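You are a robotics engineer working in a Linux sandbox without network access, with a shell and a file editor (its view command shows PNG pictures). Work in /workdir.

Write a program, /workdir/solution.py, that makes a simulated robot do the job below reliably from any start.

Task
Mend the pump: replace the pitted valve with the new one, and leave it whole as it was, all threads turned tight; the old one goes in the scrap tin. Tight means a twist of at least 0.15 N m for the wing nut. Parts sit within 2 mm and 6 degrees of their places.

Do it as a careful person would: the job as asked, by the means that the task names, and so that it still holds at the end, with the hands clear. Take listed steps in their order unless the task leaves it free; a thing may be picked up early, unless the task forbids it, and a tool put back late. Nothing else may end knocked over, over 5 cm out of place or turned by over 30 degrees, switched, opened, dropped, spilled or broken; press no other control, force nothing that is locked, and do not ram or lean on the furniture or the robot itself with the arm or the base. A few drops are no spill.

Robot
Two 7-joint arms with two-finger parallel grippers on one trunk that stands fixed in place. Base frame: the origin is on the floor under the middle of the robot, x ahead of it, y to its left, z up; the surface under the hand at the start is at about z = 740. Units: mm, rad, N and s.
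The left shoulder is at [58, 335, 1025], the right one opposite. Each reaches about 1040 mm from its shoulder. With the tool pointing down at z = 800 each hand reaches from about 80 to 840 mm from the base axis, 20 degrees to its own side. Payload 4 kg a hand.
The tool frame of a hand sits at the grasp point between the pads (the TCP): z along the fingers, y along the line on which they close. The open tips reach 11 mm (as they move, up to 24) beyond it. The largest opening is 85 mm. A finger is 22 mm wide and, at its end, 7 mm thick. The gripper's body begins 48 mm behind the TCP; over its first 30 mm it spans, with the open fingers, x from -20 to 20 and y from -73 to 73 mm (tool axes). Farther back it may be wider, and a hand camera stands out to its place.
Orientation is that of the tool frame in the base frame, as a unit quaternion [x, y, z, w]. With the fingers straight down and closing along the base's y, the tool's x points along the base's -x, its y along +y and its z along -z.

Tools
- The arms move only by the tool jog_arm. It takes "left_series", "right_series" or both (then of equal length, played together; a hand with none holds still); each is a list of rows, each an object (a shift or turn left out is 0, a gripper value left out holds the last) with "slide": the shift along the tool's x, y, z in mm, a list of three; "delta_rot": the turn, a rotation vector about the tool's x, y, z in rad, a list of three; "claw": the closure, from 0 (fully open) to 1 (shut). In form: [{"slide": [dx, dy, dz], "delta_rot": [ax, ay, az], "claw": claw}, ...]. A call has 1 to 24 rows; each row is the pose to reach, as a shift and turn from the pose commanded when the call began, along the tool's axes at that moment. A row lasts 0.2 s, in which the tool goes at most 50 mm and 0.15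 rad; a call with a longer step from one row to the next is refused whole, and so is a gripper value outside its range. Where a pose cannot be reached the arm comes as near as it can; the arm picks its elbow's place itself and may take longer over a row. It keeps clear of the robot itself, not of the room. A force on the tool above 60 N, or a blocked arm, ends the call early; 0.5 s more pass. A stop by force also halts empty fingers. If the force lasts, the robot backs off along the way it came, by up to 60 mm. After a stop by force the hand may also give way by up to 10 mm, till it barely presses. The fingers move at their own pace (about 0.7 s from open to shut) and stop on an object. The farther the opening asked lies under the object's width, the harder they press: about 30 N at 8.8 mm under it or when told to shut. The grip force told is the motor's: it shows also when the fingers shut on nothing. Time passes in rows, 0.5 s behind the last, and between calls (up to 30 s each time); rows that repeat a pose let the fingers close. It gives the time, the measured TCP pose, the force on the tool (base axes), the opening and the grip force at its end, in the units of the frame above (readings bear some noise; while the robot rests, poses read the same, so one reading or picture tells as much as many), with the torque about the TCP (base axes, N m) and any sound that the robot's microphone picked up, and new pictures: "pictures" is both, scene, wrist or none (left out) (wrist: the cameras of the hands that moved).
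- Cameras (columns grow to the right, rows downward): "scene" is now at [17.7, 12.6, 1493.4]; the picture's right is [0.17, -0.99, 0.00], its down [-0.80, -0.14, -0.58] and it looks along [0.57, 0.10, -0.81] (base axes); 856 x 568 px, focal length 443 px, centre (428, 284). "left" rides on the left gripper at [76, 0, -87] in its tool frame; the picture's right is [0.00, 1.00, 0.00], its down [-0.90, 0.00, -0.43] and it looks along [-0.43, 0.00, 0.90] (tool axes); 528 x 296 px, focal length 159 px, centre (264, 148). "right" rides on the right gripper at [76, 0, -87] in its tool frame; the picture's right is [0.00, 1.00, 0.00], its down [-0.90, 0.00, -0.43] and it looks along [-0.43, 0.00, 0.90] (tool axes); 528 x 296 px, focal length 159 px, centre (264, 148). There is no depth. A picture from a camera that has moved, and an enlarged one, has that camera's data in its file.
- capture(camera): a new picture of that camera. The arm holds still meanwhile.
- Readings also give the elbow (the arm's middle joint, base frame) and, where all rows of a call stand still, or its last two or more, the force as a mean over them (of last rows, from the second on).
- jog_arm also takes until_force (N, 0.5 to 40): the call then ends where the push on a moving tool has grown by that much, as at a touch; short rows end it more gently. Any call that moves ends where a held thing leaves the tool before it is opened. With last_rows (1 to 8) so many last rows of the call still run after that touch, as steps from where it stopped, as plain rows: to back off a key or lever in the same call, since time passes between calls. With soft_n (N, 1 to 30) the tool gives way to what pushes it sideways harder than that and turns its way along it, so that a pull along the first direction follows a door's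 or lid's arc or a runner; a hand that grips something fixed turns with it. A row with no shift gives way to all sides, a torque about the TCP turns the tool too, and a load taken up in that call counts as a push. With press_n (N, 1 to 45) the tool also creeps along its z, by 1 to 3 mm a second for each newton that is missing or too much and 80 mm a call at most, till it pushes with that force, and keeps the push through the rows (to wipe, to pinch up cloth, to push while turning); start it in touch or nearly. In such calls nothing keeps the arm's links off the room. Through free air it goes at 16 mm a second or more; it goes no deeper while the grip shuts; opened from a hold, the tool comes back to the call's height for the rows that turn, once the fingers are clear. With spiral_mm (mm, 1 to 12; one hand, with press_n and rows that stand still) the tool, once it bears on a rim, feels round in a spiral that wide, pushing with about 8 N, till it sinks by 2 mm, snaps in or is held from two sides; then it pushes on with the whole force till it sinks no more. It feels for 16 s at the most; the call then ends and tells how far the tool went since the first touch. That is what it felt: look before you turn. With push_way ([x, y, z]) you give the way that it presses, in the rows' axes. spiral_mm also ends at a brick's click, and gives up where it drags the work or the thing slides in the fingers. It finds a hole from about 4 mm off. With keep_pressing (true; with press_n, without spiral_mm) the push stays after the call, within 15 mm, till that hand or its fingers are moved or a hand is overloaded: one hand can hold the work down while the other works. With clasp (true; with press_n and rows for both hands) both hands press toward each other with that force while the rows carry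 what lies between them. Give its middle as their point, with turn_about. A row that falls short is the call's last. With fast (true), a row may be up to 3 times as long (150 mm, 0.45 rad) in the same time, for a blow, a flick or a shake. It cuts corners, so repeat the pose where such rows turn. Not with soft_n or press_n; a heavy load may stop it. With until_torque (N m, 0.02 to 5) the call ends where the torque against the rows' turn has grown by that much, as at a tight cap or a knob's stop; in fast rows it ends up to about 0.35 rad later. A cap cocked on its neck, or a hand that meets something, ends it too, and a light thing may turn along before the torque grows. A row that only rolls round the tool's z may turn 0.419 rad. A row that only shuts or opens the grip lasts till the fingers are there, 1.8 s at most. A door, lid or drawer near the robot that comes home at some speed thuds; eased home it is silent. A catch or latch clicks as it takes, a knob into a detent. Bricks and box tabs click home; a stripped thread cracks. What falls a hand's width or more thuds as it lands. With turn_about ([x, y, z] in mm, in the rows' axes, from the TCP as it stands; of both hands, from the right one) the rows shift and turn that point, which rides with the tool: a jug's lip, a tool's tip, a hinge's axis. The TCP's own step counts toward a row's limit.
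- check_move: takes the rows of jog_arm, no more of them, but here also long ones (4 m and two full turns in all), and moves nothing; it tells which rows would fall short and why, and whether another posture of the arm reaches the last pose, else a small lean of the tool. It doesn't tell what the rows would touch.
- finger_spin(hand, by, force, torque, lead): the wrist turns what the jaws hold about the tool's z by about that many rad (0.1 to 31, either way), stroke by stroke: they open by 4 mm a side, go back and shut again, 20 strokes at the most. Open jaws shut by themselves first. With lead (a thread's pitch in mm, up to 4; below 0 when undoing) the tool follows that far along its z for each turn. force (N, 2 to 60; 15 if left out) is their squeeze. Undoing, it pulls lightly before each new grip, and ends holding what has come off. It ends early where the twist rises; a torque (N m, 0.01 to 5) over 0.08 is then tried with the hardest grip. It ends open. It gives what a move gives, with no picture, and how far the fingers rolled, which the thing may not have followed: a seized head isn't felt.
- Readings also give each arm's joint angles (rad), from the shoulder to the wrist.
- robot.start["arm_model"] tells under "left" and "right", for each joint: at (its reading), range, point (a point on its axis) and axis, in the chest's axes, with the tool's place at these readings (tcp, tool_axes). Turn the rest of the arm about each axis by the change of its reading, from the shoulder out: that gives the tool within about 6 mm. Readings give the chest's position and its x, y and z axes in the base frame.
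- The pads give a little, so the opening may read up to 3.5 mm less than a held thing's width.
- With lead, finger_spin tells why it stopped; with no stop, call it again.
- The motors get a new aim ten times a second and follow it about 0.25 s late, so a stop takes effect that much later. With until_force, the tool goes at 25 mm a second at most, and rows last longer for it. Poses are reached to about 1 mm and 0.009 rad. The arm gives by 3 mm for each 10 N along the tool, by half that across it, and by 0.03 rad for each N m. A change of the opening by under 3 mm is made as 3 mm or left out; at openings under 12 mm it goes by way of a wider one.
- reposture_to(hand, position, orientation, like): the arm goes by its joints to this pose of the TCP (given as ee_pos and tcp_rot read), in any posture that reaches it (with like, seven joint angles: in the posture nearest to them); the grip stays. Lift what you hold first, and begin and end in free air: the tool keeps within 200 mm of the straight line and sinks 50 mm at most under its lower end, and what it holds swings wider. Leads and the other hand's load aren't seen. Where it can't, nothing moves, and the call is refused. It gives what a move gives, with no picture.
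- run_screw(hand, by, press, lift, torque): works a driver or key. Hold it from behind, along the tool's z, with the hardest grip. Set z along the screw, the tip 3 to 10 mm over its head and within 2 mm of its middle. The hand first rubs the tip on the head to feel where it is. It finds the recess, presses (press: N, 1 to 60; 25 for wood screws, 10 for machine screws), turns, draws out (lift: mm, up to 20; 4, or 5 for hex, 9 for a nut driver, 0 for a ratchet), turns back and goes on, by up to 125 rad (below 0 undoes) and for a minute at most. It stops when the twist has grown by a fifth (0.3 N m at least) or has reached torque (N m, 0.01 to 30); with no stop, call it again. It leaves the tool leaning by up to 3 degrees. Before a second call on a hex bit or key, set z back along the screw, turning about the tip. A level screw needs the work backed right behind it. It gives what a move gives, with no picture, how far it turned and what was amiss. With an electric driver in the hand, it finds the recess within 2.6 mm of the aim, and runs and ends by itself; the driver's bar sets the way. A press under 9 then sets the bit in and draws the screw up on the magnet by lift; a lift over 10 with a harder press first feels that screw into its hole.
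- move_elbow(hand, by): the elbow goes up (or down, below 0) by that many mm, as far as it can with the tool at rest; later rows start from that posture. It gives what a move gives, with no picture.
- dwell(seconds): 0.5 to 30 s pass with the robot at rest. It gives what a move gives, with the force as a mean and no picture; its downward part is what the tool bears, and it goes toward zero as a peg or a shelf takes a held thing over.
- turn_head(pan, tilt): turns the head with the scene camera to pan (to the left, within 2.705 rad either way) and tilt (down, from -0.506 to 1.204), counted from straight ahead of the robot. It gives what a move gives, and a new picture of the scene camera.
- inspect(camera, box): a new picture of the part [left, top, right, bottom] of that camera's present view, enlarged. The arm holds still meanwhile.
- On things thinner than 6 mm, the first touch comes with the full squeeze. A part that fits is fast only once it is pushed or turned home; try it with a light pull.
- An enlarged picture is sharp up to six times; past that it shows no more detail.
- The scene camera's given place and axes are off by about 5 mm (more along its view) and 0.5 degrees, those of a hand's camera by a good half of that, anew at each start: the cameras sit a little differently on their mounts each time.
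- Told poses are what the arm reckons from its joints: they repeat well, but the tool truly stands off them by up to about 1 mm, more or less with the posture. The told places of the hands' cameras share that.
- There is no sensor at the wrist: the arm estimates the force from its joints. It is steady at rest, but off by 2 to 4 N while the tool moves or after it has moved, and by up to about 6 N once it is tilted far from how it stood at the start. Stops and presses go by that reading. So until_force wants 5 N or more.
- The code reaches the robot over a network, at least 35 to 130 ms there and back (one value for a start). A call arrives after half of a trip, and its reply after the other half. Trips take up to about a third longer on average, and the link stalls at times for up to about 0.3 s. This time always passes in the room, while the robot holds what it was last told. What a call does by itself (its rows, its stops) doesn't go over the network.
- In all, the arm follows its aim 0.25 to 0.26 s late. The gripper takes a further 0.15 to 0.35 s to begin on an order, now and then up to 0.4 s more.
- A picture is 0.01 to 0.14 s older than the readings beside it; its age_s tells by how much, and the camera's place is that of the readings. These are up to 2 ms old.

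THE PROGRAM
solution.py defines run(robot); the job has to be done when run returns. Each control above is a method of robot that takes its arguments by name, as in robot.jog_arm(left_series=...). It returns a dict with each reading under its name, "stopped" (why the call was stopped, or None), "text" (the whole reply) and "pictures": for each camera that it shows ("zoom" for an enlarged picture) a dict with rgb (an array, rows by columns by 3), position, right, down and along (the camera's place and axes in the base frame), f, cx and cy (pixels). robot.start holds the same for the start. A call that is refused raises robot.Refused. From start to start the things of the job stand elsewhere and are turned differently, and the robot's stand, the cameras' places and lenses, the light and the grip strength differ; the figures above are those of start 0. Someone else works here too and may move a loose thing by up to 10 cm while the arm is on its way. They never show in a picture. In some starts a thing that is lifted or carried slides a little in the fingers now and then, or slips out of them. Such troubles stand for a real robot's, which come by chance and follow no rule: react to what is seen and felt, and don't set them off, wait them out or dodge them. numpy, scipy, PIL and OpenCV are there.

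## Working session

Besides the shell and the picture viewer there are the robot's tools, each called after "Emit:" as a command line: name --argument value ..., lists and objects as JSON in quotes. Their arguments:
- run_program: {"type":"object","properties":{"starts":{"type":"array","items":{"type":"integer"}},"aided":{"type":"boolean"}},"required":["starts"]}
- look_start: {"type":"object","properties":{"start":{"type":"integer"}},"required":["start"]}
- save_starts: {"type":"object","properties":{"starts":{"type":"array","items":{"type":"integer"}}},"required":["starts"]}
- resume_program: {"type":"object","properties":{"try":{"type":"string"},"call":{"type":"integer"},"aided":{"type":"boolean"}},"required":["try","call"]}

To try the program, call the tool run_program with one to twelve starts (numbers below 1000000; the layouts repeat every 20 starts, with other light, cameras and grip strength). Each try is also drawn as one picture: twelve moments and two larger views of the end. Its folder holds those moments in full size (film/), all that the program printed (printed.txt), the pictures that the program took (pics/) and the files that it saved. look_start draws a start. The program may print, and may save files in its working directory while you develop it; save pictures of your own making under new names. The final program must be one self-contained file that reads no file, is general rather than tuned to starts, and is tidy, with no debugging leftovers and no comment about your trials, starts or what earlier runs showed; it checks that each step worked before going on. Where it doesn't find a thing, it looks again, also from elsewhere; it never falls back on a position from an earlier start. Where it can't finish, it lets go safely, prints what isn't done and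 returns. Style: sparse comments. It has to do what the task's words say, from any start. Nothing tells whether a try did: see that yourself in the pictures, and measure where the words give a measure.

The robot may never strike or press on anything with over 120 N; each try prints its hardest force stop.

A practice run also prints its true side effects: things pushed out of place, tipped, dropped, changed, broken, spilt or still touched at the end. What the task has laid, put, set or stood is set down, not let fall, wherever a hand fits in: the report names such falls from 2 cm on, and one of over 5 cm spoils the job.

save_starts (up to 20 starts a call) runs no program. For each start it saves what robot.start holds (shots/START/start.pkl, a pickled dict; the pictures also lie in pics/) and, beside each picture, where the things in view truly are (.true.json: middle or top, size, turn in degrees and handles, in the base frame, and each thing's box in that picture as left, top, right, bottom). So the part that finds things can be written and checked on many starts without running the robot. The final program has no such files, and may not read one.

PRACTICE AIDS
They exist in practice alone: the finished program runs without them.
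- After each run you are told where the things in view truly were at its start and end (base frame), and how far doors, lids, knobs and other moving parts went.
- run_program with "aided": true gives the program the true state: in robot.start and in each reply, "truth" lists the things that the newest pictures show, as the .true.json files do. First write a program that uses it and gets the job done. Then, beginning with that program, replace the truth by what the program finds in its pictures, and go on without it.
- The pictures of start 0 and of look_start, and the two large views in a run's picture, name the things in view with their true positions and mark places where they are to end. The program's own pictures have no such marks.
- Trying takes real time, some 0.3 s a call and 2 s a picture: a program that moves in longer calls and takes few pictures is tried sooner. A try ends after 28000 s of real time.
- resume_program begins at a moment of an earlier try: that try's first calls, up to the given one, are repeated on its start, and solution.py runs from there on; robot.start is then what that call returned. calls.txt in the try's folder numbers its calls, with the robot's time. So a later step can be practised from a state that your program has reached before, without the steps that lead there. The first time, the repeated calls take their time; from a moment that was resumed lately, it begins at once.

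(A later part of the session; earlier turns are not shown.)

```bash
cd /workdir/dev; cat p4_job.py
```

```text
# ---------------------------------------------------------------- the job

BOARD = 755.0
TRAVEL = 185
THREAD = 1.25 / (2 * PI)
SEEN = 0.5
TIGHT = 0.75  # as read, which includes the wrist's own friction


class Job:
    def __init__(self, robot):
        self.robot = robot
        self.hands = [Hand(robot, 'left'), Hand(robot, 'right')]
        self.nuts = [Part(f'{side} wing nut', NUT, brass, shift(0, y, 114) @ spin(PI / 2), (26.5, 15.9, 30),
                           (17, 34, 48), PI, [(90, 90)])
                     for side, y in zip(('left', 'right'), STUDS)]
        self.bar = Part('clamp bar', BAR, black, shift(z=104) @ spin(PI / 2), (26, 21.9, 40), period=PI)
        self.vessel = Part('air vessel', VESSEL, copper, shift(z=56), (36, 36, 54), (24, 36, 56), lies=[(94, 0)])
        self.old, self.new = (Part(name, VALVE, tint, shift(z=43), (46, 12, 26), (15.5, 26, 42), lies=[(111, 0), (68, 0)])
                              for name, tint in (('pitted valve', teal), ('new valve', brass)))
        self.new.seated = False
        self.parts = self.nuts + [self.bar, self.vessel, self.old, self.new]
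        self.pump = Thing('pump', PUMP + PISTON, copper, 2 * PI, share=0.03, rise=1.5)
        self.pump.focus = np.array([(x, y, z) for x in (-35, 35) for y in (-52, 52) for z in (30, 125)])
        self.tin = Thing('scrap tin', TIN, blue, PI, share=0.5, rise=0)
        self.scene_error = np.zeros(3)
        self.first_view, self.bad_spots = None, []

    # ------------------------------------------------------------ what is where

    @property
    def holder(self):
        return next((hand for hand in self.hands if hand.part), None)

    @property
    def floor(self):
        return BOARD if self.pump.pose is None else self.pump.pose[2, 3]

    def under(self, thing):
        return np.append(thing.centre[:2], self.floor)

    def reseat(self):
        """Keeps the pump's body and the parts in it in step."""
        self.pump.body = PUMP + [piece for part in self.parts if part.seated for piece in placed(part.body, part.seat)]
        for part in self.parts:
            if part.seated and self.pump.pose is not None:
                part.pose = self.pump.pose @ part.seat

    def others(self, thing):
        loose = [part for part in self.parts if not (thing is self.pump and part.seated)] + [self.tin]
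        bodies = [(other.body, other.pose) for other in loose if other is not thing]
        bodies.append((PISTON if thing is self.pump else PUMP + PISTON, self.pump.pose))
        return [piece for body, M in bodies if M is not None for piece in placed(body, M)]

    def obstacles(self, but=None):
        return np.vstack([apply(thing.pose, thing.points) for thing in self.parts + [self.pump, self.tin]
                          if thing is not but and thing.pose is not None])

    def overview(self, middle, half):
        lens = self.robot.start['pictures']['scene']
        picture = zoom(self.robot, 'scene', camera_of(lens), lens, middle + np.array([(x, y, 0) for x in (-1, 1) for y in (-1, 1)]) * (*half, 0))
        return Shot(picture, pose(-self.scene_error) @ camera_of(picture))

    def see(self, hand, thing, radius=8):
        """Looks for a thing about where it should be, and corrects its pose."""
        self.reseat()
        focus = apply(thing.pose, thing.focus)
        shot = hand.look(np.vstack([focus + d for d in around(0, radius)]))
        others = self.others(thing)
        sway = 0.1 if tilt(thing.pose) > 0.3 else 0
        score, M = thing.follow(shot, radius, others, (4, 4, min(thing.rise, 2), sway, sway, 0.1 if thing.period or sway else 0))
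        if score < 0.62 and not getattr(thing, 'seated', False):
            score, M = best([(score, M), thing.match(shot, self.under(thing), radius + 10, others)])
        if score > SEEN:
            thing.pose = M
            if thing is self.pump:
                self.reseat()
        return score > SEEN

    def clues(self, thing):
        """Poses that the thing may have: its last one, then from ever wider looks."""
        near = np.array([550, 0, self.floor]) if self.pump.pose is None else self.under(self.pump)
        if thing.pose is not None:
            near = self.under(thing)
            yield thing.pose
            yield from self.scan(thing, near)
        for hand in self.hands:
            self.park(hand)
        shot = self.overview(np.array([570, 0, self.floor]), (280, 420))
        yield from (M for _, M in thing.sightings(shot, near, self.others(thing))[:4])
        for x, y in ((0, 0), (-110, 0), (0, 160), (0, -160), (110, 0), (-110, 260), (-110, -260)):
            yield from self.scan(thing, near + (x, y, 0))

    def scan(self, thing, near):
        hand = self.holder or self.hand_for(near)
        self.travel(hand, hand.way_up(near, self.floor + TRAVEL)[1], 0.0)
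        shot = hand.look(around(near, 140))
        return [M for score, M in thing.sightings(shot, near, self.others(thing), most=6)[:2] if score > 0.45]

    def visit(self, thing, *goals, yaw=None):
        """Brings a hand over a thing, wherever it has got to, and sees it from there."""
        last = thing.pose
        for M in self.clues(thing):
            thing.pose = M
            over = np.append(M[:2, 3] if thing is self.pump else thing.centre[:2], self.floor + TRAVEL)
            hand = self.holder or self.hand_for(over, *goals)
            turn = yaw if yaw is not None else hand.across if thing is self.pump else 0.0
            aside = apply(spin(turn), (0, 45 if hand.part else 0, 0))
            over += min(aside, -aside, key=lambda d: gap(over + d, hand.shoulder))
            self.travel(hand, hand.way_up(over, over[2])[1], turn, None if hand.part else 44)
            if self.see(hand, thing, 15):
                return hand
        thing.pose = last
        raise Trouble(f'the {thing.name} is not to be found')

    def survey(self):
        for hand in self.hands:
            for k in range(3):
                if not hand.calibrated:
                    hand.reposture(hand.home, (0.6 + 0.9 * k) * hand.sign)
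                    hand.move(hand.home, width=85 - 15 * k)
                    hand.calibrate()
        self.reseat()
        self.pump.pose = None
        self.visit(self.pump)
        for hand in self.hands:
            self.park(hand)
        shot = self.overview(self.under(self.pump), (200, 330))
        score, M = self.pump.follow(shot, 25, self.others(self.pump), (8, 8, 0, 0, 0, 0.02))
        if score > 0.4:
            self.scene_error += M[:3, 3] - self.pump.pose[:3, 3]
            shot.camera = pose(self.pump.pose[:3, 3] - M[:3, 3]) @ shot.camera
        for thing in (self.tin, self.new):
            found = thing.sightings(shot, self.under(self.pump), self.others(thing))
            thing.pose = found[0][1] if found else None
        self.first_view = shot
        self.visit(self.new)
        if self.new.lying:
            self.stand_up(self.take(self.new))

    # ------------------------------------------------------------ getting about

    def hand_for(self, *points):
        """The hand that reaches all the points best, or else the first of them."""
        def spare(hand, points):
            return min(hand.stretch(tool(point, 0)) for point in points)
        if max(spare(hand, points) for hand in self.hands) < 0:
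            points = points[:1]
        return max(self.hands, key=lambda hand: spare(hand, points) + 25 * (spare(hand, points) > 10) * (gap(hand.place, hand.home) > 10))

    def rise(self, hand):
        for point in hand.way_up(hand.place, self.floor + TRAVEL):
            if point[2] > hand.place[2] + 2:
                hand.move(point)
        if abs(hand.lean) > 0.3:
            hand.move(lean=0)
        if hand.cramped:
            hand.move(hand.way_up(hand.place, self.floor + TRAVEL + 70)[1])
            hand.reposture(hand.place, hand.yaw)
        hand.lift_elbow()

    def park(self, hand):
        if gap(hand.place, hand.home) > 10:
            self.rise(hand)
            hand.move(hand.home, 0.6 * hand.sign)

    def travel(self, hand, at, yaw, width=None, lean=0.0):
        """Up, across at a safe height, and down to a point."""
        for other in self.hands:
            if other is not hand:
                self.park(other)
        if gap(at, hand.place) > 15 or abs(yaw - hand.yaw) > 0.2 or abs(lean - hand.lean) > 0.2:
            self.rise(hand)
            low, high = hand.way_up(at, self.floor + TRAVEL)
            hand.move(high, yaw, 0, width)
            if abs(lean) > 0.2:
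                hand.move(lean=lean)
            elif gap(low, high) > 2:
                hand.move(low)
            if np.linalg.norm(hand.place - at) < 2:
                return
        hand.move(at, yaw, lean, width)

    # ------------------------------------------------------------ taking and setting down

    def grasp_of(self, hand, part):
        """How to take a part from above: the grasp, and the tool's place and yaw."""
        M, grasp = part.pose, part.side if part.lying else part.grasp
        at = apply(M, (0, 0, grasp.height))
        if part.seated:
            return grasp, at, hand.wound(heading(self.pump.pose[:3, 0]) + hand.across)
        if part.lying:
            at[2] += fingertip(grasp.width) - min(0.27 * grasp.width, apply(M, part.points)[:, 2].max() - at[2] - 4)
            yaws = heading(M[:3, 2]) + np.arange(2) * PI
        else:
            yaws = heading(M[:3, 0]) + np.arange(2) * PI if part.period else np.arange(16) * PI / 8
        liked = 0.0 if at[0] > self.pump.pose[0, 3] + 60 else hand.across
        blocks, points = gripper(grasp.opening), self.obstacles(but=part)
        return grasp, at, min(filter(hand.can_turn_to, hand.wound(yaws)),
                              key=lambda yaw: abs(yaw - liked) - 0.5 * min(clearance(tool(at, yaw), blocks, points), 12))

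    def take(self, part, *goals):
        """Gets the part into a hand, if it can be into one that also reaches the goals."""
        if self.holder:
            return self.holder
        hand = self.visit(self.pump if part.seated else part, *goals)
        if part.seated and part in self.nuts:
            self.unscrew(hand, part)
        else:
            self.close_on(hand, part)
        self.lift(hand)
        return hand

    def lift(self, hand):
        if hand.feel(hand.place + (0, 0, 25), force=15) > 5:
            raise Trouble(f'the {hand.drop().name} does not come up')
        self.rise(hand)

    def close_on(self, hand, part):
        grasp, at, yaw = self.grasp_of(hand, part)
        self.travel(hand, np.append(at[:2], max(at[2] + 35, self.floor + 85)), yaw, grasp.opening)
        if not self.see(hand, part):
            raise Trouble(f'the {part.name} is not where it was')
        grasp, at, yaw = self.grasp_of(hand, part)
        self.travel(hand, np.append(at[:2], hand.place[2]), yaw, grasp.opening)
        self.grip(hand, part, grasp, at)
        hand.clasp(part, grasp)

    def grip(self, hand, part, grasp, at):
        if hand.feel(at, enough=2) > 2:
            raise Trouble(f'something is in the way of the fingers at the {part.name}')
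        hand.grip(0)
        self.check_width(hand, part, grasp)

    def check_width(self, hand, part, grasp):
        if not -3.5 < hand.width - grasp.width < 3:
            raise Trouble(f'the fingers did not close on the {part.name}')

    def free_spot(self, hand, yaws, lean, hold, reached_by):
        """A point of the bare board, and a yaw, that leave room for the part and the gripper."""
        part, middle = hand.part, self.under(self.pump)
        blocks, points = gripper(hand.grasp.opening), self.obstacles()
        taken = self.bad_spots + [other.centre for other in self.parts if other.pose is not None and not other.seated]
        for shot, margin in ((self.overview(middle, (200, 330)), 14), (self.first_view, 14), (self.first_view, 5)):
            grid, room = free_floor(shot, middle)
            grid, found = grid.reshape(-1, 3), []
            for yaw in yaws:
                T = part.resting(tool((0, 0, 0), yaw, lean) @ hold, np.zeros(3)) @ inv(hold)
                outline = apply(T, np.vstack([apply(hold, part.points)] + [block.edges(None, 8)[:, :3] for block in blocks]))
                spare = room_for(outline[outline[:, 2] < 2.5 * margin], room).ravel()
                span = np.linalg.norm(grid + apply(T, (0, 0, -WRIST)) - hand.shoulder, axis=1)
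                cost = np.linalg.norm(grid - middle, axis=1) - 8 * np.minimum(spare, 16) + 2 * np.maximum(420 - span, 0)
                cost[(spare < margin / 2) | (span < 340)] = np.inf
                for k in np.argsort(cost)[:np.isfinite(cost).sum()]:
                    there = pose(grid[k]) @ T
                    if (all(gap(grid[k], point) > 40 + 2 * margin for point in taken)
                            and all(arm.stretch(shift(z=100) @ there) > 15 for arm in reached_by)
                            and clearance(there, blocks, points) > margin):
                        found.append((cost[k], yaw, grid[k], there[:3, 3]))
                        break
            for _, yaw, spot, at in sorted(found, key=lambda f: f[0]):
                if abs(lean) < 0.2 or hand.reaches(self.slanted_path(hand, at, yaw, lean)):
                    return spot, yaw
        raise Trouble(f'there is no room for the {part.name}')

    def slanted_path(self, hand, at, yaw, lean):
        high = hand.way_up(at, self.floor + TRAVEL)[1]
        return ([tool(hand.place + (high - hand.place) * k, hand.yaw + (yaw - hand.yaw) * k) for k in np.linspace(0.2, 1, 5)]
                + [tool(high, yaw, lean * k) for k in (0.5, 1)] + [tool(at, yaw, lean)])

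    def set_down(self, hand, spot, yaw, upright=True):
        """Lowers the held part onto a point, lets go, and tells whether it is seen there."""
        part = hand.part

        def landing():
            lean = hand.righting if upright else 0.0
            return (part.resting(tool((0, 0, 0), yaw, lean) @ hand.hold, spot) @ inv(hand.hold))[:3, 3], lean

        at, lean = landing()
        self.travel(hand, at + (0, 0, 55), yaw, lean=lean)
        if not hand.check_hold():
            raise Trouble(f'the {part.name} is not to be seen in the fingers')
        at, lean = landing()
        hand.move(at + (0, 0, 40), yaw, lean)
        if hand.feel(at - (0, 0, 8), enough=11, step=4) > 13:
            self.bad_spots.append(spot)
            raise Trouble(f'something is in the way of the {part.name}')
        self.release(hand)
        return self.see(hand, part)

    def release(self, hand):
        hand.drop()
        hand.grip(hand.grasp.opening)
        hand.move(hand.place + (0, 0, 50))

    def put_on_board(self, hand, reached_by):
        spot, yaw = self.free_spot(hand, [hand.across], 0.0, hand.hold, reached_by)
        self.set_down(hand, spot, yaw, upright=abs(hand.righting) < 0.4)

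    def stand_up(self, hand):
        """Stands a part that is held askew on its foot. One held crosswise is first laid down and taken at a slant."""
        part = hand.part

        def yaws(lean):
            every = hand.wound(np.arange(16) * PI / 8)
            return [yaw for yaw in every if hand.can_turn_to(yaw) and np.cos(yaw) * np.sign(lean) < 0.1]

        if not -0.6 < hand.righting < 1.2:
            fallen = min(abs(hand.righting), 1.95)
            slant = -min(fallen / 2, PI / 4)
            hold = shift(z=fingertip(part.side.width) - 5) @ pitch(PI - fallen - slant) @ shift(z=-part.side.height)
            spot, yaw = self.free_spot(hand, yaws(slant), slant, hold, [hand])
            if not self.set_down(hand, spot, yaw if hand.righting > 0 else hand.wound(yaw + PI), upright=False):
                raise Trouble(f'the {part.name} rolled away')
            yaw = hand.wound(heading(part.pose[:3, 2]) + PI)
            at = apply(part.pose, (0, 0, part.side.height)) - apply(tool((0, 0, 0), yaw, slant), (0, 0, fingertip(part.side.width) - 5))
            self.travel(hand, at + (0, 0, 40), yaw, part.side.opening, slant)
            self.grip(hand, part, part.side, at)
            hand.clasp(part, part.side)
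            self.lift(hand)
            hand.check_hold()
        spot, yaw = self.free_spot(hand, yaws(hand.righting), hand.righting, hand.hold, [hand])
        self.set_down(hand, spot, yaw)
        self.rise(hand)

    def lay_aside(self, part):
        hand = self.take(part)
        self.put_on_board(hand, [hand])

    def bring(self, part, thing, height):
        """Gets the part into a hand that reaches over the thing, upright if that is the pump."""
        goal = thing.pose[:3, 3] + (0, 0, height)
        for _ in range(4):
            hand = self.take(part, goal)
            if thing is self.pump and abs(hand.righting) > 0.2:
                self.stand_up(hand)
            elif hand.stretch(tool(goal, 0)) < 0:
                self.put_on_board(hand, self.hands)
            else:
                return hand
        raise Trouble(f'the {part.name} cannot be brought to the {thing.name}')

    def scrap(self, part):
        if self.tin.pose is None:
            self.visit(self.tin)
        hand = self.bring(part, self.tin, 100)
        self.visit(self.tin)
        if not self.set_down(hand, self.tin.pose[:3, 3] + (0, 0, 3), 0.0, abs(hand.righting) < 0.4):
            self.visit(part)
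        if (abs(apply(inv(self.tin.pose), part.centre)) > (45, 38, 30)).any():
            raise Trouble(f'the {part.name} is not in the tin')

    # ------------------------------------------------------------ putting together

    def line_up(self, hand, part, yaw, above):
        """Holds the part upright over its seat, and gives the TCP's place with the part home."""
        self.visit(self.pump, yaw=yaw)
        if not hand.check_hold():
            raise Trouble(f'the {part.name} is not to be seen in the fingers')
        seat = self.pump.pose @ part.seat
        if part is self.bar:
            yaw = hand.wound(yaw + wrap(heading(seat[:3, 0]) - heading((tool((0, 0, 0), yaw) @ hand.hold)[:3, 0]), PI))
        lean = hand.righting
        at = seat[:3, 3] - apply(tool((0, 0, 0), yaw, lean), hand.hold[:3, 3])
        hand.move(np.append(at[:2], max(hand.place[2], at[2] + above)), yaw, lean)
        hand.move(at + (0, 0, above), yaw, lean)
        return at

    def put_in(self, part):
        hand = self.bring(part, self.pump, TRAVEL)
        at = self.line_up(hand, part, hand.across, 28)
        hand.feel(at - (0, 0, 4), enough=6, step=3)
        for radius in (0.6, 1.2, 2.0, 3.0):
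            for x, y in ((1, 0), (-1, 1), (-1, -1), (1, -1), (0, 1)):
                if hand.at[2, 3] - at[2] > 2:
                    hand.play([{'slide': [radius * x, radius * y, 0]}] * 2, touching=True, press_n=8)
                    hand.aim[2, 3] = hand.at[2, 3]
        if hand.at[2, 3] - at[2] > 2.5:
            raise Trouble(f'the {part.name} does not go home')
        self.release(hand)
        part.seated = True
        if not self.see(hand, part, 4) or np.linalg.norm((inv(self.pump.pose @ part.seat) @ part.pose)[:3, 3]) > 3:
            raise Trouble(f'the {part.name} does not sit in its place')

    # ------------------------------------------------------------ wing nuts

    def grip_nut(self, hand, nut, way):
        """Grips a nut on its stud, ready to turn it anticlockwise (way 1) or clockwise (way -1)."""
        self.reseat()
        self.travel(hand, apply(nut.pose, (0, 0, nut.grasp.height + 35)), hand.across, 44)
        shot = hand.look(around(nut.centre, 26))
        guesses = [self.pump.pose @ nut.seat @ shift(z=z) @ spin(a) for z in (0, 4, 8) for a in np.arange(0, PI, 0.2)]
        others = self.others(nut)
        score, M = best([nut.fit(M, shot, others, (1, 1, 2, 0, 0, 0.2)) for M in search(NUT, guesses, shot, 2, others, 5)])
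        if score < SEEN:
            raise Trouble(f'the {nut.name} is not on its stud')
        nut.pose = M
        start = hand.mid_yaw - way * (PI / 2 - 0.4)
        at = apply(M, (0, 0, nut.grasp.height))
        hand.move(np.append(at[:2], hand.place[2]), start + wrap(heading(M[:3, 0]) - start, PI))
        self.grip(hand, nut, nut.grasp, at)

    def regrip(self, hand, nut, way, at):
        """Lets go, turns back by half a turn, and grips again at the given place."""
        back = way * PI
        rows = [{'delta_rot': [0, 0, a], 'claw': 1 - 44 / 85} for a in np.linspace(0, back, 9)]
        step = inv(hand.aim) @ tool(at, hand.yaw - back)
        rows.append({'slide': step[:3, 3].tolist(), 'delta_rot': [0, 0, back]})
        hand.play(rows + [{**rows[-1], 'claw': 1}], touching=True)
        self.check_width(hand, nut, nut.grasp)

    def comes_off(self, hand):
        """Pulls lightly; only a free nut lets the hand follow."""
        before = hand.at[2, 3]
        hand.play([{'slide': [0, 0, -4]}], touching=True)
        if hand.at[2, 3] - before > 2.6:
            return True
        hand.play([{'slide': [0, 0, 4]}], touching=True)
        return False

    def unscrew(self, hand, nut):
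        self.grip_nut(hand, nut, 1)
        at = hand.place
        for _ in range(24):
            angle = hand.mid_yaw + PI / 2 - hand.yaw
            hand.roll(angle)
            nut.undone += THREAD * angle
            at[2] += THREAD * angle
            if nut.undone > 5 and self.comes_off(hand):
                nut.pose = tool(hand.at[:3, 3], hand.yaw) @ inv(tool((0, 0, nut.grasp.height), 0))
                return hand.clasp(nut, nut.grasp)
            self.regrip(hand, nut, 1, at)
        raise Trouble(f'the {nut.name} does not come off')

    def start_thread(self, nut):
        hand = self.bring(nut, self.pump, TRAVEL)
        at = self.line_up(hand, nut, hand.mid_yaw + PI / 2 + 1.1, 16)
        hand.feel(at + (0, 0, 3), enough=7, step=2)
        if not 5 < hand.at[2, 3] - at[2] < 11:
            raise Trouble(f'the {nut.name} did not meet its stud')
        hand.play([{'slide': [0, 0, 2]}], touching=True)
        hand.swing(hand.mid_yaw - PI / 2 - hand.yaw, apply(hand.aim, hand.hold[:3, 3]))
        hand.play([{'slide': [0, 0, -1]}], touching=True)
        if self.comes_off(hand):
            raise Trouble(f'the {nut.name} did not catch the thread')
        self.release(hand)
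        nut.seated = True
        return hand

    def snug(self, hand, hub):
        """Creeps on while the twist is up; tells whether it gets tight, or so hard that the wings part the fingers."""
        twists = []
        while len(twists) < 20 and hand.can_turn_to(hand.yaw) and (len(twists) < 4 or max(twists[-4:]) > 0.36):
            hand.roll(-0.04)
            twists.append(hand.twist)
            if len(twists) > 1 and min(twists[-2:]) >= (TIGHT if hand.width < hub + 1 else TIGHT / 2):
                return True
        return False

    def screw_on(self, nut):
        hand = self.visit(self.pump) if nut.seated else self.start_thread(nut)
        self.grip_nut(hand, nut, -1)
        at, end = hand.place, hand.mid_yaw - PI / 2
        for _ in range(24):
            start = hand.yaw
            while hand.yaw > end + 0.05:
                if not hand.roll(end - hand.yaw, 0.4 if nut.undone > 2.5 else 0.2, until_torque=0.35) and self.snug(hand, nut.grasp.width):
                    hand.grip(44)
                    return self.rise(hand)
            nut.undone -= THREAD * (start - hand.yaw)
            at[2] = max(at[2] - THREAD * (start - hand.yaw), (self.pump.pose @ nut.seat)[2, 3] + nut.grasp.height)
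            self.regrip(hand, nut, -1, at)
        raise Trouble(f'the {nut.name} does not get tight')

    # ------------------------------------------------------------ the whole

    def recover(self):
        for hand in self.hands:
            if gap(hand.place, hand.home) > 10:
                if not hand.part:
                    hand.grip(max(hand.width + 12, 26) if hand.width < 70 else 85)
                hand.feel(hand.place + (0, 0, 20), force=15)
                self.rise(hand)

    def attempt(self, step, *parts):
        for _ in range(3):
            try:
                return step(*parts)
            except Trouble as trouble:
                print(f'{trouble}; trying again')
                self.recover()
        raise Trouble('giving up')

    def work(self):
        self.attempt(self.survey)
        for part in self.nuts + [self.bar, self.vessel]:
            self.attempt(self.lay_aside, part)
        self.attempt(self.scrap, self.old)
        for part in (self.new, self.vessel, self.bar):
            self.attempt(self.put_in, part)
        for nut in self.nuts:
            self.attempt(self.screw_on, nut)
        for hand in self.hands:
            self.park(hand)
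        print('done')


def run(robot):
    Job(robot).work()
```

```bash
cd /workdir/dev; cat dbg2.py m1.py w.py x5.py; cat /tmp/a4.py
```

```text
# ---- debugging hooks (not part of the final program)
import pickle, time, traceback, builtins
np.set_printoptions(suppress=True, precision=1, linewidth=220)
_log = open('log.txt', 'w', buffering=1)
D = dict(depth=0, calls=0, t=0.0, truth=None, job=None)
SHOTS = []
def log(*a): builtins.print('%4d %6.1f' % (D['calls'], D['t']), ' ' * D['depth'], *a, file=_log)
def print(*a):
    log('PRINT', *a); builtins.print('[%d]' % D['calls'], *a)
def brief(x):
    if isinstance(x, Hand): return x.side
    if isinstance(x, Thing): return x.name
    if isinstance(x, float): return '%.2f' % x
    if isinstance(x, np.ndarray) and x.shape == (4, 4): return '%s h%.2f t%.1f' % (x[:3, 3], heading(x[:3, 0] if tilt(x) < .3 else x[:3, 2]), np.degrees(tilt(x)))
    if isinstance(x, (list, tuple)): return '(' + ' '.join(brief(v) for v in x) + ')'
    if callable(x): return x.__name__
    return str(x)
def traced(cls, names):
    for name in names.split():
        if not hasattr(cls, name): continue
        def make(f, name):
            def g(self, *a, **k):
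                log(name, *[brief(x) for x in a], *['%s=%s' % (n, brief(v)) for n, v in k.items()])
                D['depth'] += 1
                try:
                    r = f(self, *a, **k)
                    if r is not None and not isinstance(r, Hand): log('->', brief(r))
                    return r
                finally: D['depth'] -= 1
            g.__name__ = name
            return g
        setattr(cls, name, make(getattr(cls, name), name))
class Spy:
    def __init__(s, robot): s.r, s.start, s.Refused = robot, robot.start, robot.Refused
    def __getattr__(s, name):
        def call(**k):
            r = getattr(s.r, name)(**k)
            D['calls'] += 1
            if name != 'check_move': pass
            else: log('check_move', r['text'][:200])
            D['t'] = r.get('time', D['t'])
            if r.get('truth') is not None and r.get('pictures'): D['truth'] = r['truth']
            for side in ('left', 'right'):
                if name == 'jog_arm' and side + '_series' in k or k.get('hand') == side:
                    R = Rotation.from_quat(r[side + '_tcp_rot']).as_matrix()
                    snd = [l for l in r['text'].split('\n') if 'sound' in l or 'heard' in l or 'out of reach' in l or 'short' in l]
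                    log('.', side[0], len(k.get(side + '_series', ())) or name, np.array(r[side + '_ee_pos']), 'y%.2f' % (heading(R[:, 1]) - PI / 2), 'w', r[side + '_gripper_width'], 'F', r[side + '_force'], 'M', r[side + '_moment'][2], 'q', ' '.join('%.1f' % q for q in r[side + '_joint angles']), 'e%d' % r[side + '_elbow'][2], str(r['stopped'] or '')[:130], *snd)
            return r
        return call
def keep(tag, shot, fits=(), **kw):
    ok, jpg = cv2.imencode('.png', shot.rgb)
    SHOTS.append(dict(tag=tag, call=D['calls'], png=jpg, f=shot.f, centre=shot.centre, camera=shot.camera, truth=D['truth'], fits=list(fits), **kw))
_look = Hand.look
def look(self, *a, **k):
    shot = _look(self, *a, **k)
    keep(self.side, shot, at=self.at, w=self.width, held=(self.part.name, self.hold.copy()) if self.part else None)
    shot.rec = SHOTS[-1]
    return shot
Hand.look = look
_over = Job.overview
def overview(self, *a, **k):
    shot = _over(self, *a, **k); keep('scene', shot); shot.rec = SHOTS[-1]
    return shot
Job.overview = overview
def true_near(thing, M):
    if not D['truth']: return ''
    key = {'scrap tin': 'pump tin', 'pump': 'feed pump'}.get(thing.name, thing.name.replace('left ', '').replace('right ', ''))
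    c = apply(M, (30, 0, 62) if thing.name == 'pump' else thing.middle)
    T = [t for t in D['truth'] if t['name'] == key]
    if not T: return 'no truth'
    t = min(T, key=lambda t: gap(t.get('centre', t.get('top')), c))
    return 'err %s tyaw %s ttilt %s' % (c - t.get('centre', t.get('top')), t.get('yaw'), t.get('tilt'))
def fitted(name):
    f = getattr(Thing, name)
    def g(self, shot, *a, **k):
        D['depth'] += 100; t0 = time.process_time()
        try: r = f(self, shot, *a, **k)
        finally: D['depth'] -= 100
        if D['depth'] < 100:
            for s, M in (r[:4] if name == 'sightings' else [r]):
                log('*', name, self.name, '%.2f' % s, brief(M), true_near(self, M), 'cpu %.1f' % (time.process_time() - t0))
                if hasattr(shot, 'rec'): shot.rec['fits'].append((self.name, s, M))
            if hasattr(shot, 'rec'): shot.rec['known'] = [(t.name, t.pose, getattr(t, 'seated', None)) for t in D['job'].parts + [D['job'].pump, D['job'].tin]]
        return r
    setattr(Thing, name, g)
for n in ('follow', 'match', 'sightings'): fitted(n)
_hold = Hand.check_hold
def check_hold(self):
    was = self.hold.copy(); r = _hold(self); M = self.at @ self.hold
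    shot = Shot(dict(rgb=cv2.imdecode(SHOTS[-1]['png'], 1), f=SHOTS[-1]['f'], cx=SHOTS[-1]['centre'][0] + .5, cy=SHOTS[-1]['centre'][1] + .5), SHOTS[-1]['camera'], placed(pads(self.width) + knuckles(self.width), self.at))
    s = agreement(self.part.body, M, shot)
    log('* hold', self.part.name, r, '%.2f' % s, was[:3, 3], '->', self.hold[:3, 3], 'pitch %.1f' % np.degrees(np.arctan2(self.hold[0, 2], -self.hold[2, 2])), true_near(self.part, M))
    SHOTS[-1]['fits'].append((self.part.name, s, M))
    return r
Hand.check_hold = check_hold
traced(Job, 'survey see scan visit take close_on free_spot set_down release lay_aside bring scrap line_up put_in grip_nut comes_off unscrew start_thread snug screw_on recover stand_up put_on_board inspect_pump')
traced(Hand, 'reposture')
_run = run
def run(robot):
    _init = Job.__init__
    def init(self, r): _init(self, r); D['job'] = self
    Job.__init__ = init
    try: (globals().get('experiment') or _run)(Spy(robot))
    except Exception: log(traceback.format_exc()); builtins.print(traceback.format_exc()[-700:])
    finally: pickle.dump(SHOTS, open('shots.pkl', 'wb'))
import sys, pickle, glob, json, time
sys.path.insert(0, '/workdir/dev')
exec(''.join(open('/workdir/dev/%s.py' % n).read() for n in ('p0_head', 'p1_shapes', 'p1b_models', 'p2_vision', 'p2b_things', 'p3_hand', 'p4_job')))
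from tile import tile
np.set_printoptions(suppress=True, precision=2, linewidth=200)
BODY = {'left wing nut': NUT, 'right wing nut': NUT, 'clamp bar': BAR, 'air vessel': VESSEL, 'pitted valve': VALVE, 'new valve': VALVE, 'pump': PUMP, 'scrap tin': TIN}
def load(d):
    out = []
    for s in pickle.load(open('/workdir/runs/' + d.split('/')[-1] + '/shots.pkl', 'rb')):
        scr = placed(pads(s['w']) + knuckles(s['w']), s['at']) if 'at' in s else []
        s['pic'] = dict(rgb=cv2.imdecode(s['png'], 1), f=s['f'], cx=s['centre'][0] + .5, cy=s['centre'][1] + .5)
        s['make'] = lambda s=s, scr=scr: Shot(s['pic'], s['camera'], scr)
        out.append(s)
    return out
def by_call(d, c): return min(load(d), key=lambda s: abs(s['call'] - c))
def draw(shot, items, k=2, others=()):
    im = cv2.resize(shot.rgb[..., ::-1].copy(), None, fx=k, fy=k, interpolation=cv2.INTER_CUBIC)
    for i, (body, M) in enumerate(items):
        if np.allclose(M, HERE): continue
        P, uv, n = shot.outline(body, M, others, spacing=4)
        for u, v in (uv + 0.5) * k - 0.5:
            cv2.circle(im, (int(round(u * 16)), int(round(v * 16))), 16, [(255, 0, 0), (0, 0, 255), (255, 0, 255), (255, 255, 0)][i % 4], -1, cv2.LINE_AA, 4)
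    return im
# python3 dev/w.py COLS run:call,call run:call ... -> pics/t.png
exec(open('/workdir/dev/m1.py').read())
ims, lab = [], []
for a in sys.argv[2:]:
    d, calls = a.split(':'); S = load(d)
    for c in calls.split(','):
        raw = c.endswith('r'); c = int(c.rstrip('r'))
        s = min(S, key=lambda s: abs(s['call'] - c))
        ims.append(draw(s['make'](), [] if raw else [(BODY[n], M) for n, _, M in s['fits']])); lab.append('%s %d %s' % (d, s['call'], ' '.join('%.2f' % f[1] for f in s['fits'])))
tile(ims, int(sys.argv[1]), '/workdir/pics/t.png', labels=lab, w=1800 // int(sys.argv[1]))
def experiment(robot):
    job = Job(robot)
    rng = np.random.default_rng(int(abs(sum(robot.start['left_ee_pos']) * 10 + sum(robot.start['right_ee_pos']) * 10)))
    job.attempt(job.survey)
    mid = job.under(job.pump)
    def wide(tag, **kw):
        for hand in job.hands: job.park(hand)
        shot = job.overview(mid + (20, 0, 0), (300, 520)); shot.rec.update(tag=tag, **kw)
        shot.rec['known'] = [(t.name, t.pose, getattr(t, 'seated', None)) for t in job.parts + [job.pump, job.tin]]
    wide('first')
    taken = []
    for part in job.nuts + [job.bar, job.vessel, job.old, job.new]:
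        try:
            hand = job.visit(job.pump if part.seated else part)
            if part in job.nuts: job.unscrew(hand, part)
            else: job.close_on(hand, part)
            hand.feel(hand.place + (0, 0, 25), force=15)
            mode = rng.choice(3, p=[0.5, 0.25, 0.25])
            top = np.append(hand.place[:2], 940)
            goal = top
            if mode:
                hand.move(top)
                a = rng.uniform(0, 2 * PI)
                goal = top + np.array([-abs(np.cos(a)), np.sin(a), 0]) * (50 if mode == 1 else 140)
                if part is job.new: goal = np.append(mid[:2] + rng.normal(0, 15, 2), 940)
            n = 5
            rows = [row(inv(hand.aim) @ tool(hand.place + (goal - hand.place) * (k + 1) / n, hand.yaw), part.grasp.opening if k >= (3 if part is job.new and mode else 1) else None) for k in range(n)]
            hand.drop()
            hand.play(rows)
            robot.dwell(seconds=3)
            near = job.under(part)
            part.pose = None
            job.reseat()
            wide('after', part=part.name, near=near, mode=mode)
            key = part.name.replace('left ', '').replace('right ', '')
            T = [t for t in D['truth'] if t['name'] == key and all(gap(t['centre'], p) > 8 for p in taken)
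                 and not (part is job.nuts[0] and gap(t['centre'], job.nuts[1].centre) < 4 and t['centre'][2] > 870)]
            c = np.array(T[0]['centre']) if T else mid + (30, 0, 20)
            if key == 'wing nut': taken.append(c)
            builtins.print('DROP', part.name, mode, c - mid if T else 'unseen', T and (T[0].get('yaw'), T[0].get('tilt')))
            over = np.append(np.minimum(c[:2], (mid[0] + 170, 9e9)) + rng.normal(0, 10, 2), 940)
            hand = job.hand_for(over)
            job.travel(hand, hand.way_up(over, 940)[1], 0.0, 70)
            for tag, half in (('near', 45), ('wide', 130)):
                hand.look(around(c + rng.normal(0, 5, 3), half)).rec.update(tag=tag, part=part.name, c=c)
            job.travel(hand, hand.way_up(over, 940)[1], hand.across, 70) if c[0] < mid[0] + 120 else None
            hand.look(around(c + rng.normal(0, 5, 3), 45)).rec.update(tag='side', part=part.name, c=c)
        except Trouble as e:
            builtins.print('TROUBLE', part.name, e)
            if job.holder: job.holder.drop()
            job.recover()
            part.seated, part.pose = False, None
exec(open('/workdir/dev/m1.py').read())
from multiprocessing import Pool
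cv2.setNumThreads(1)
def parts():
    return {'left wing nut': Part('n', NUT, brass, shift(0,40,114), (6,4,16), (17,4,34), PI, [(119,90),(90,90)]), 'right wing nut': Part('n', NUT, brass, shift(0,-40,114), (6,4,16), (17,4,34), PI, [(119,90),(90,90)]),
     'clamp bar': Part('b', BAR, black, shift(z=104), (6,4,22), period=PI), 'air vessel': Part('v', VESSEL, copper, shift(z=56), (1,1,1),(1,1,1), lies=[(95,0)]),
     'pitted valve': Part('o', VALVE, teal, shift(z=43), (1,1,1),(1,1,1), lies=[(111,0),(68,0)]), 'new valve': Part('o', VALVE, brass, shift(z=43), (1,1,1),(1,1,1), lies=[(111,0),(68,0)])}
def job(a):
    d, i = a
    S = load(d); s = S[i]; known = [x for x in S[:i] if x['tag']=='after'][-1]['known']
    part = parts()[s['part']]; sh = s['make'](); c = s['c']
    others = [pc for n, M, _ in known if M is not None for pc in placed(BODY[n] + (PISTON if n=='pump' else []), M)]
    pump = [M for n, M, _ in known if n=='pump'][0]; floor = pump[2,3]
    rng = np.random.default_rng(i)
    t0 = time.process_time()
    if c[2]-floor > 45:
        point = apply(pump @ part.seat, part.middle); z = (pump@part.seat)[2,3]; levels=[z-25, z, z+12]; radius=25
    else:
        point = np.append(c[:2] + rng.normal(0,7,2), floor+part.middle[2]); q=abs(apply(inv(pump), point)[:2]-(30,0))-(85,70); levels=[floor+z for z in ((10,) if q.max()<-15 else (0,10) if q.max()<25 else (0,-13))]; radius=25
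    out = []
    for rests in (True,):
        sc, M = part.match(sh, point, radius, others, levels, rests)
        out.append('%.2f e%s t%3.0f %4.1fs' % (sc, np.round(apply(M, part.middle)-c).astype(int), np.degrees(tilt(M)), time.process_time()-t0))
    key = s['part'].replace('left ','').replace('right ','')
    T = min([t for t in s['truth'] if t['name']==key] or [dict(centre=c,tilt=-1)], key=lambda t: gap(t['centre'], c))
    return '%s %3d %-5s %-6s z%3.0f T%3s | %s' % (d[-2:], s['call'], s['tag'], key.split()[-1], c[2]-floor, T.get('tilt'), ' | '.join(out))
if __name__ == '__main__':
    todo = [(d, i) for d in sorted(glob.glob('/workdir/runs/026_*')) for i, s in enumerate(load(d)) if s['tag'] in sys.argv[1:] and s['c'][2] > 700]
    with Pool() as p:
        for r in p.map(job, todo, 1): print(r)
```

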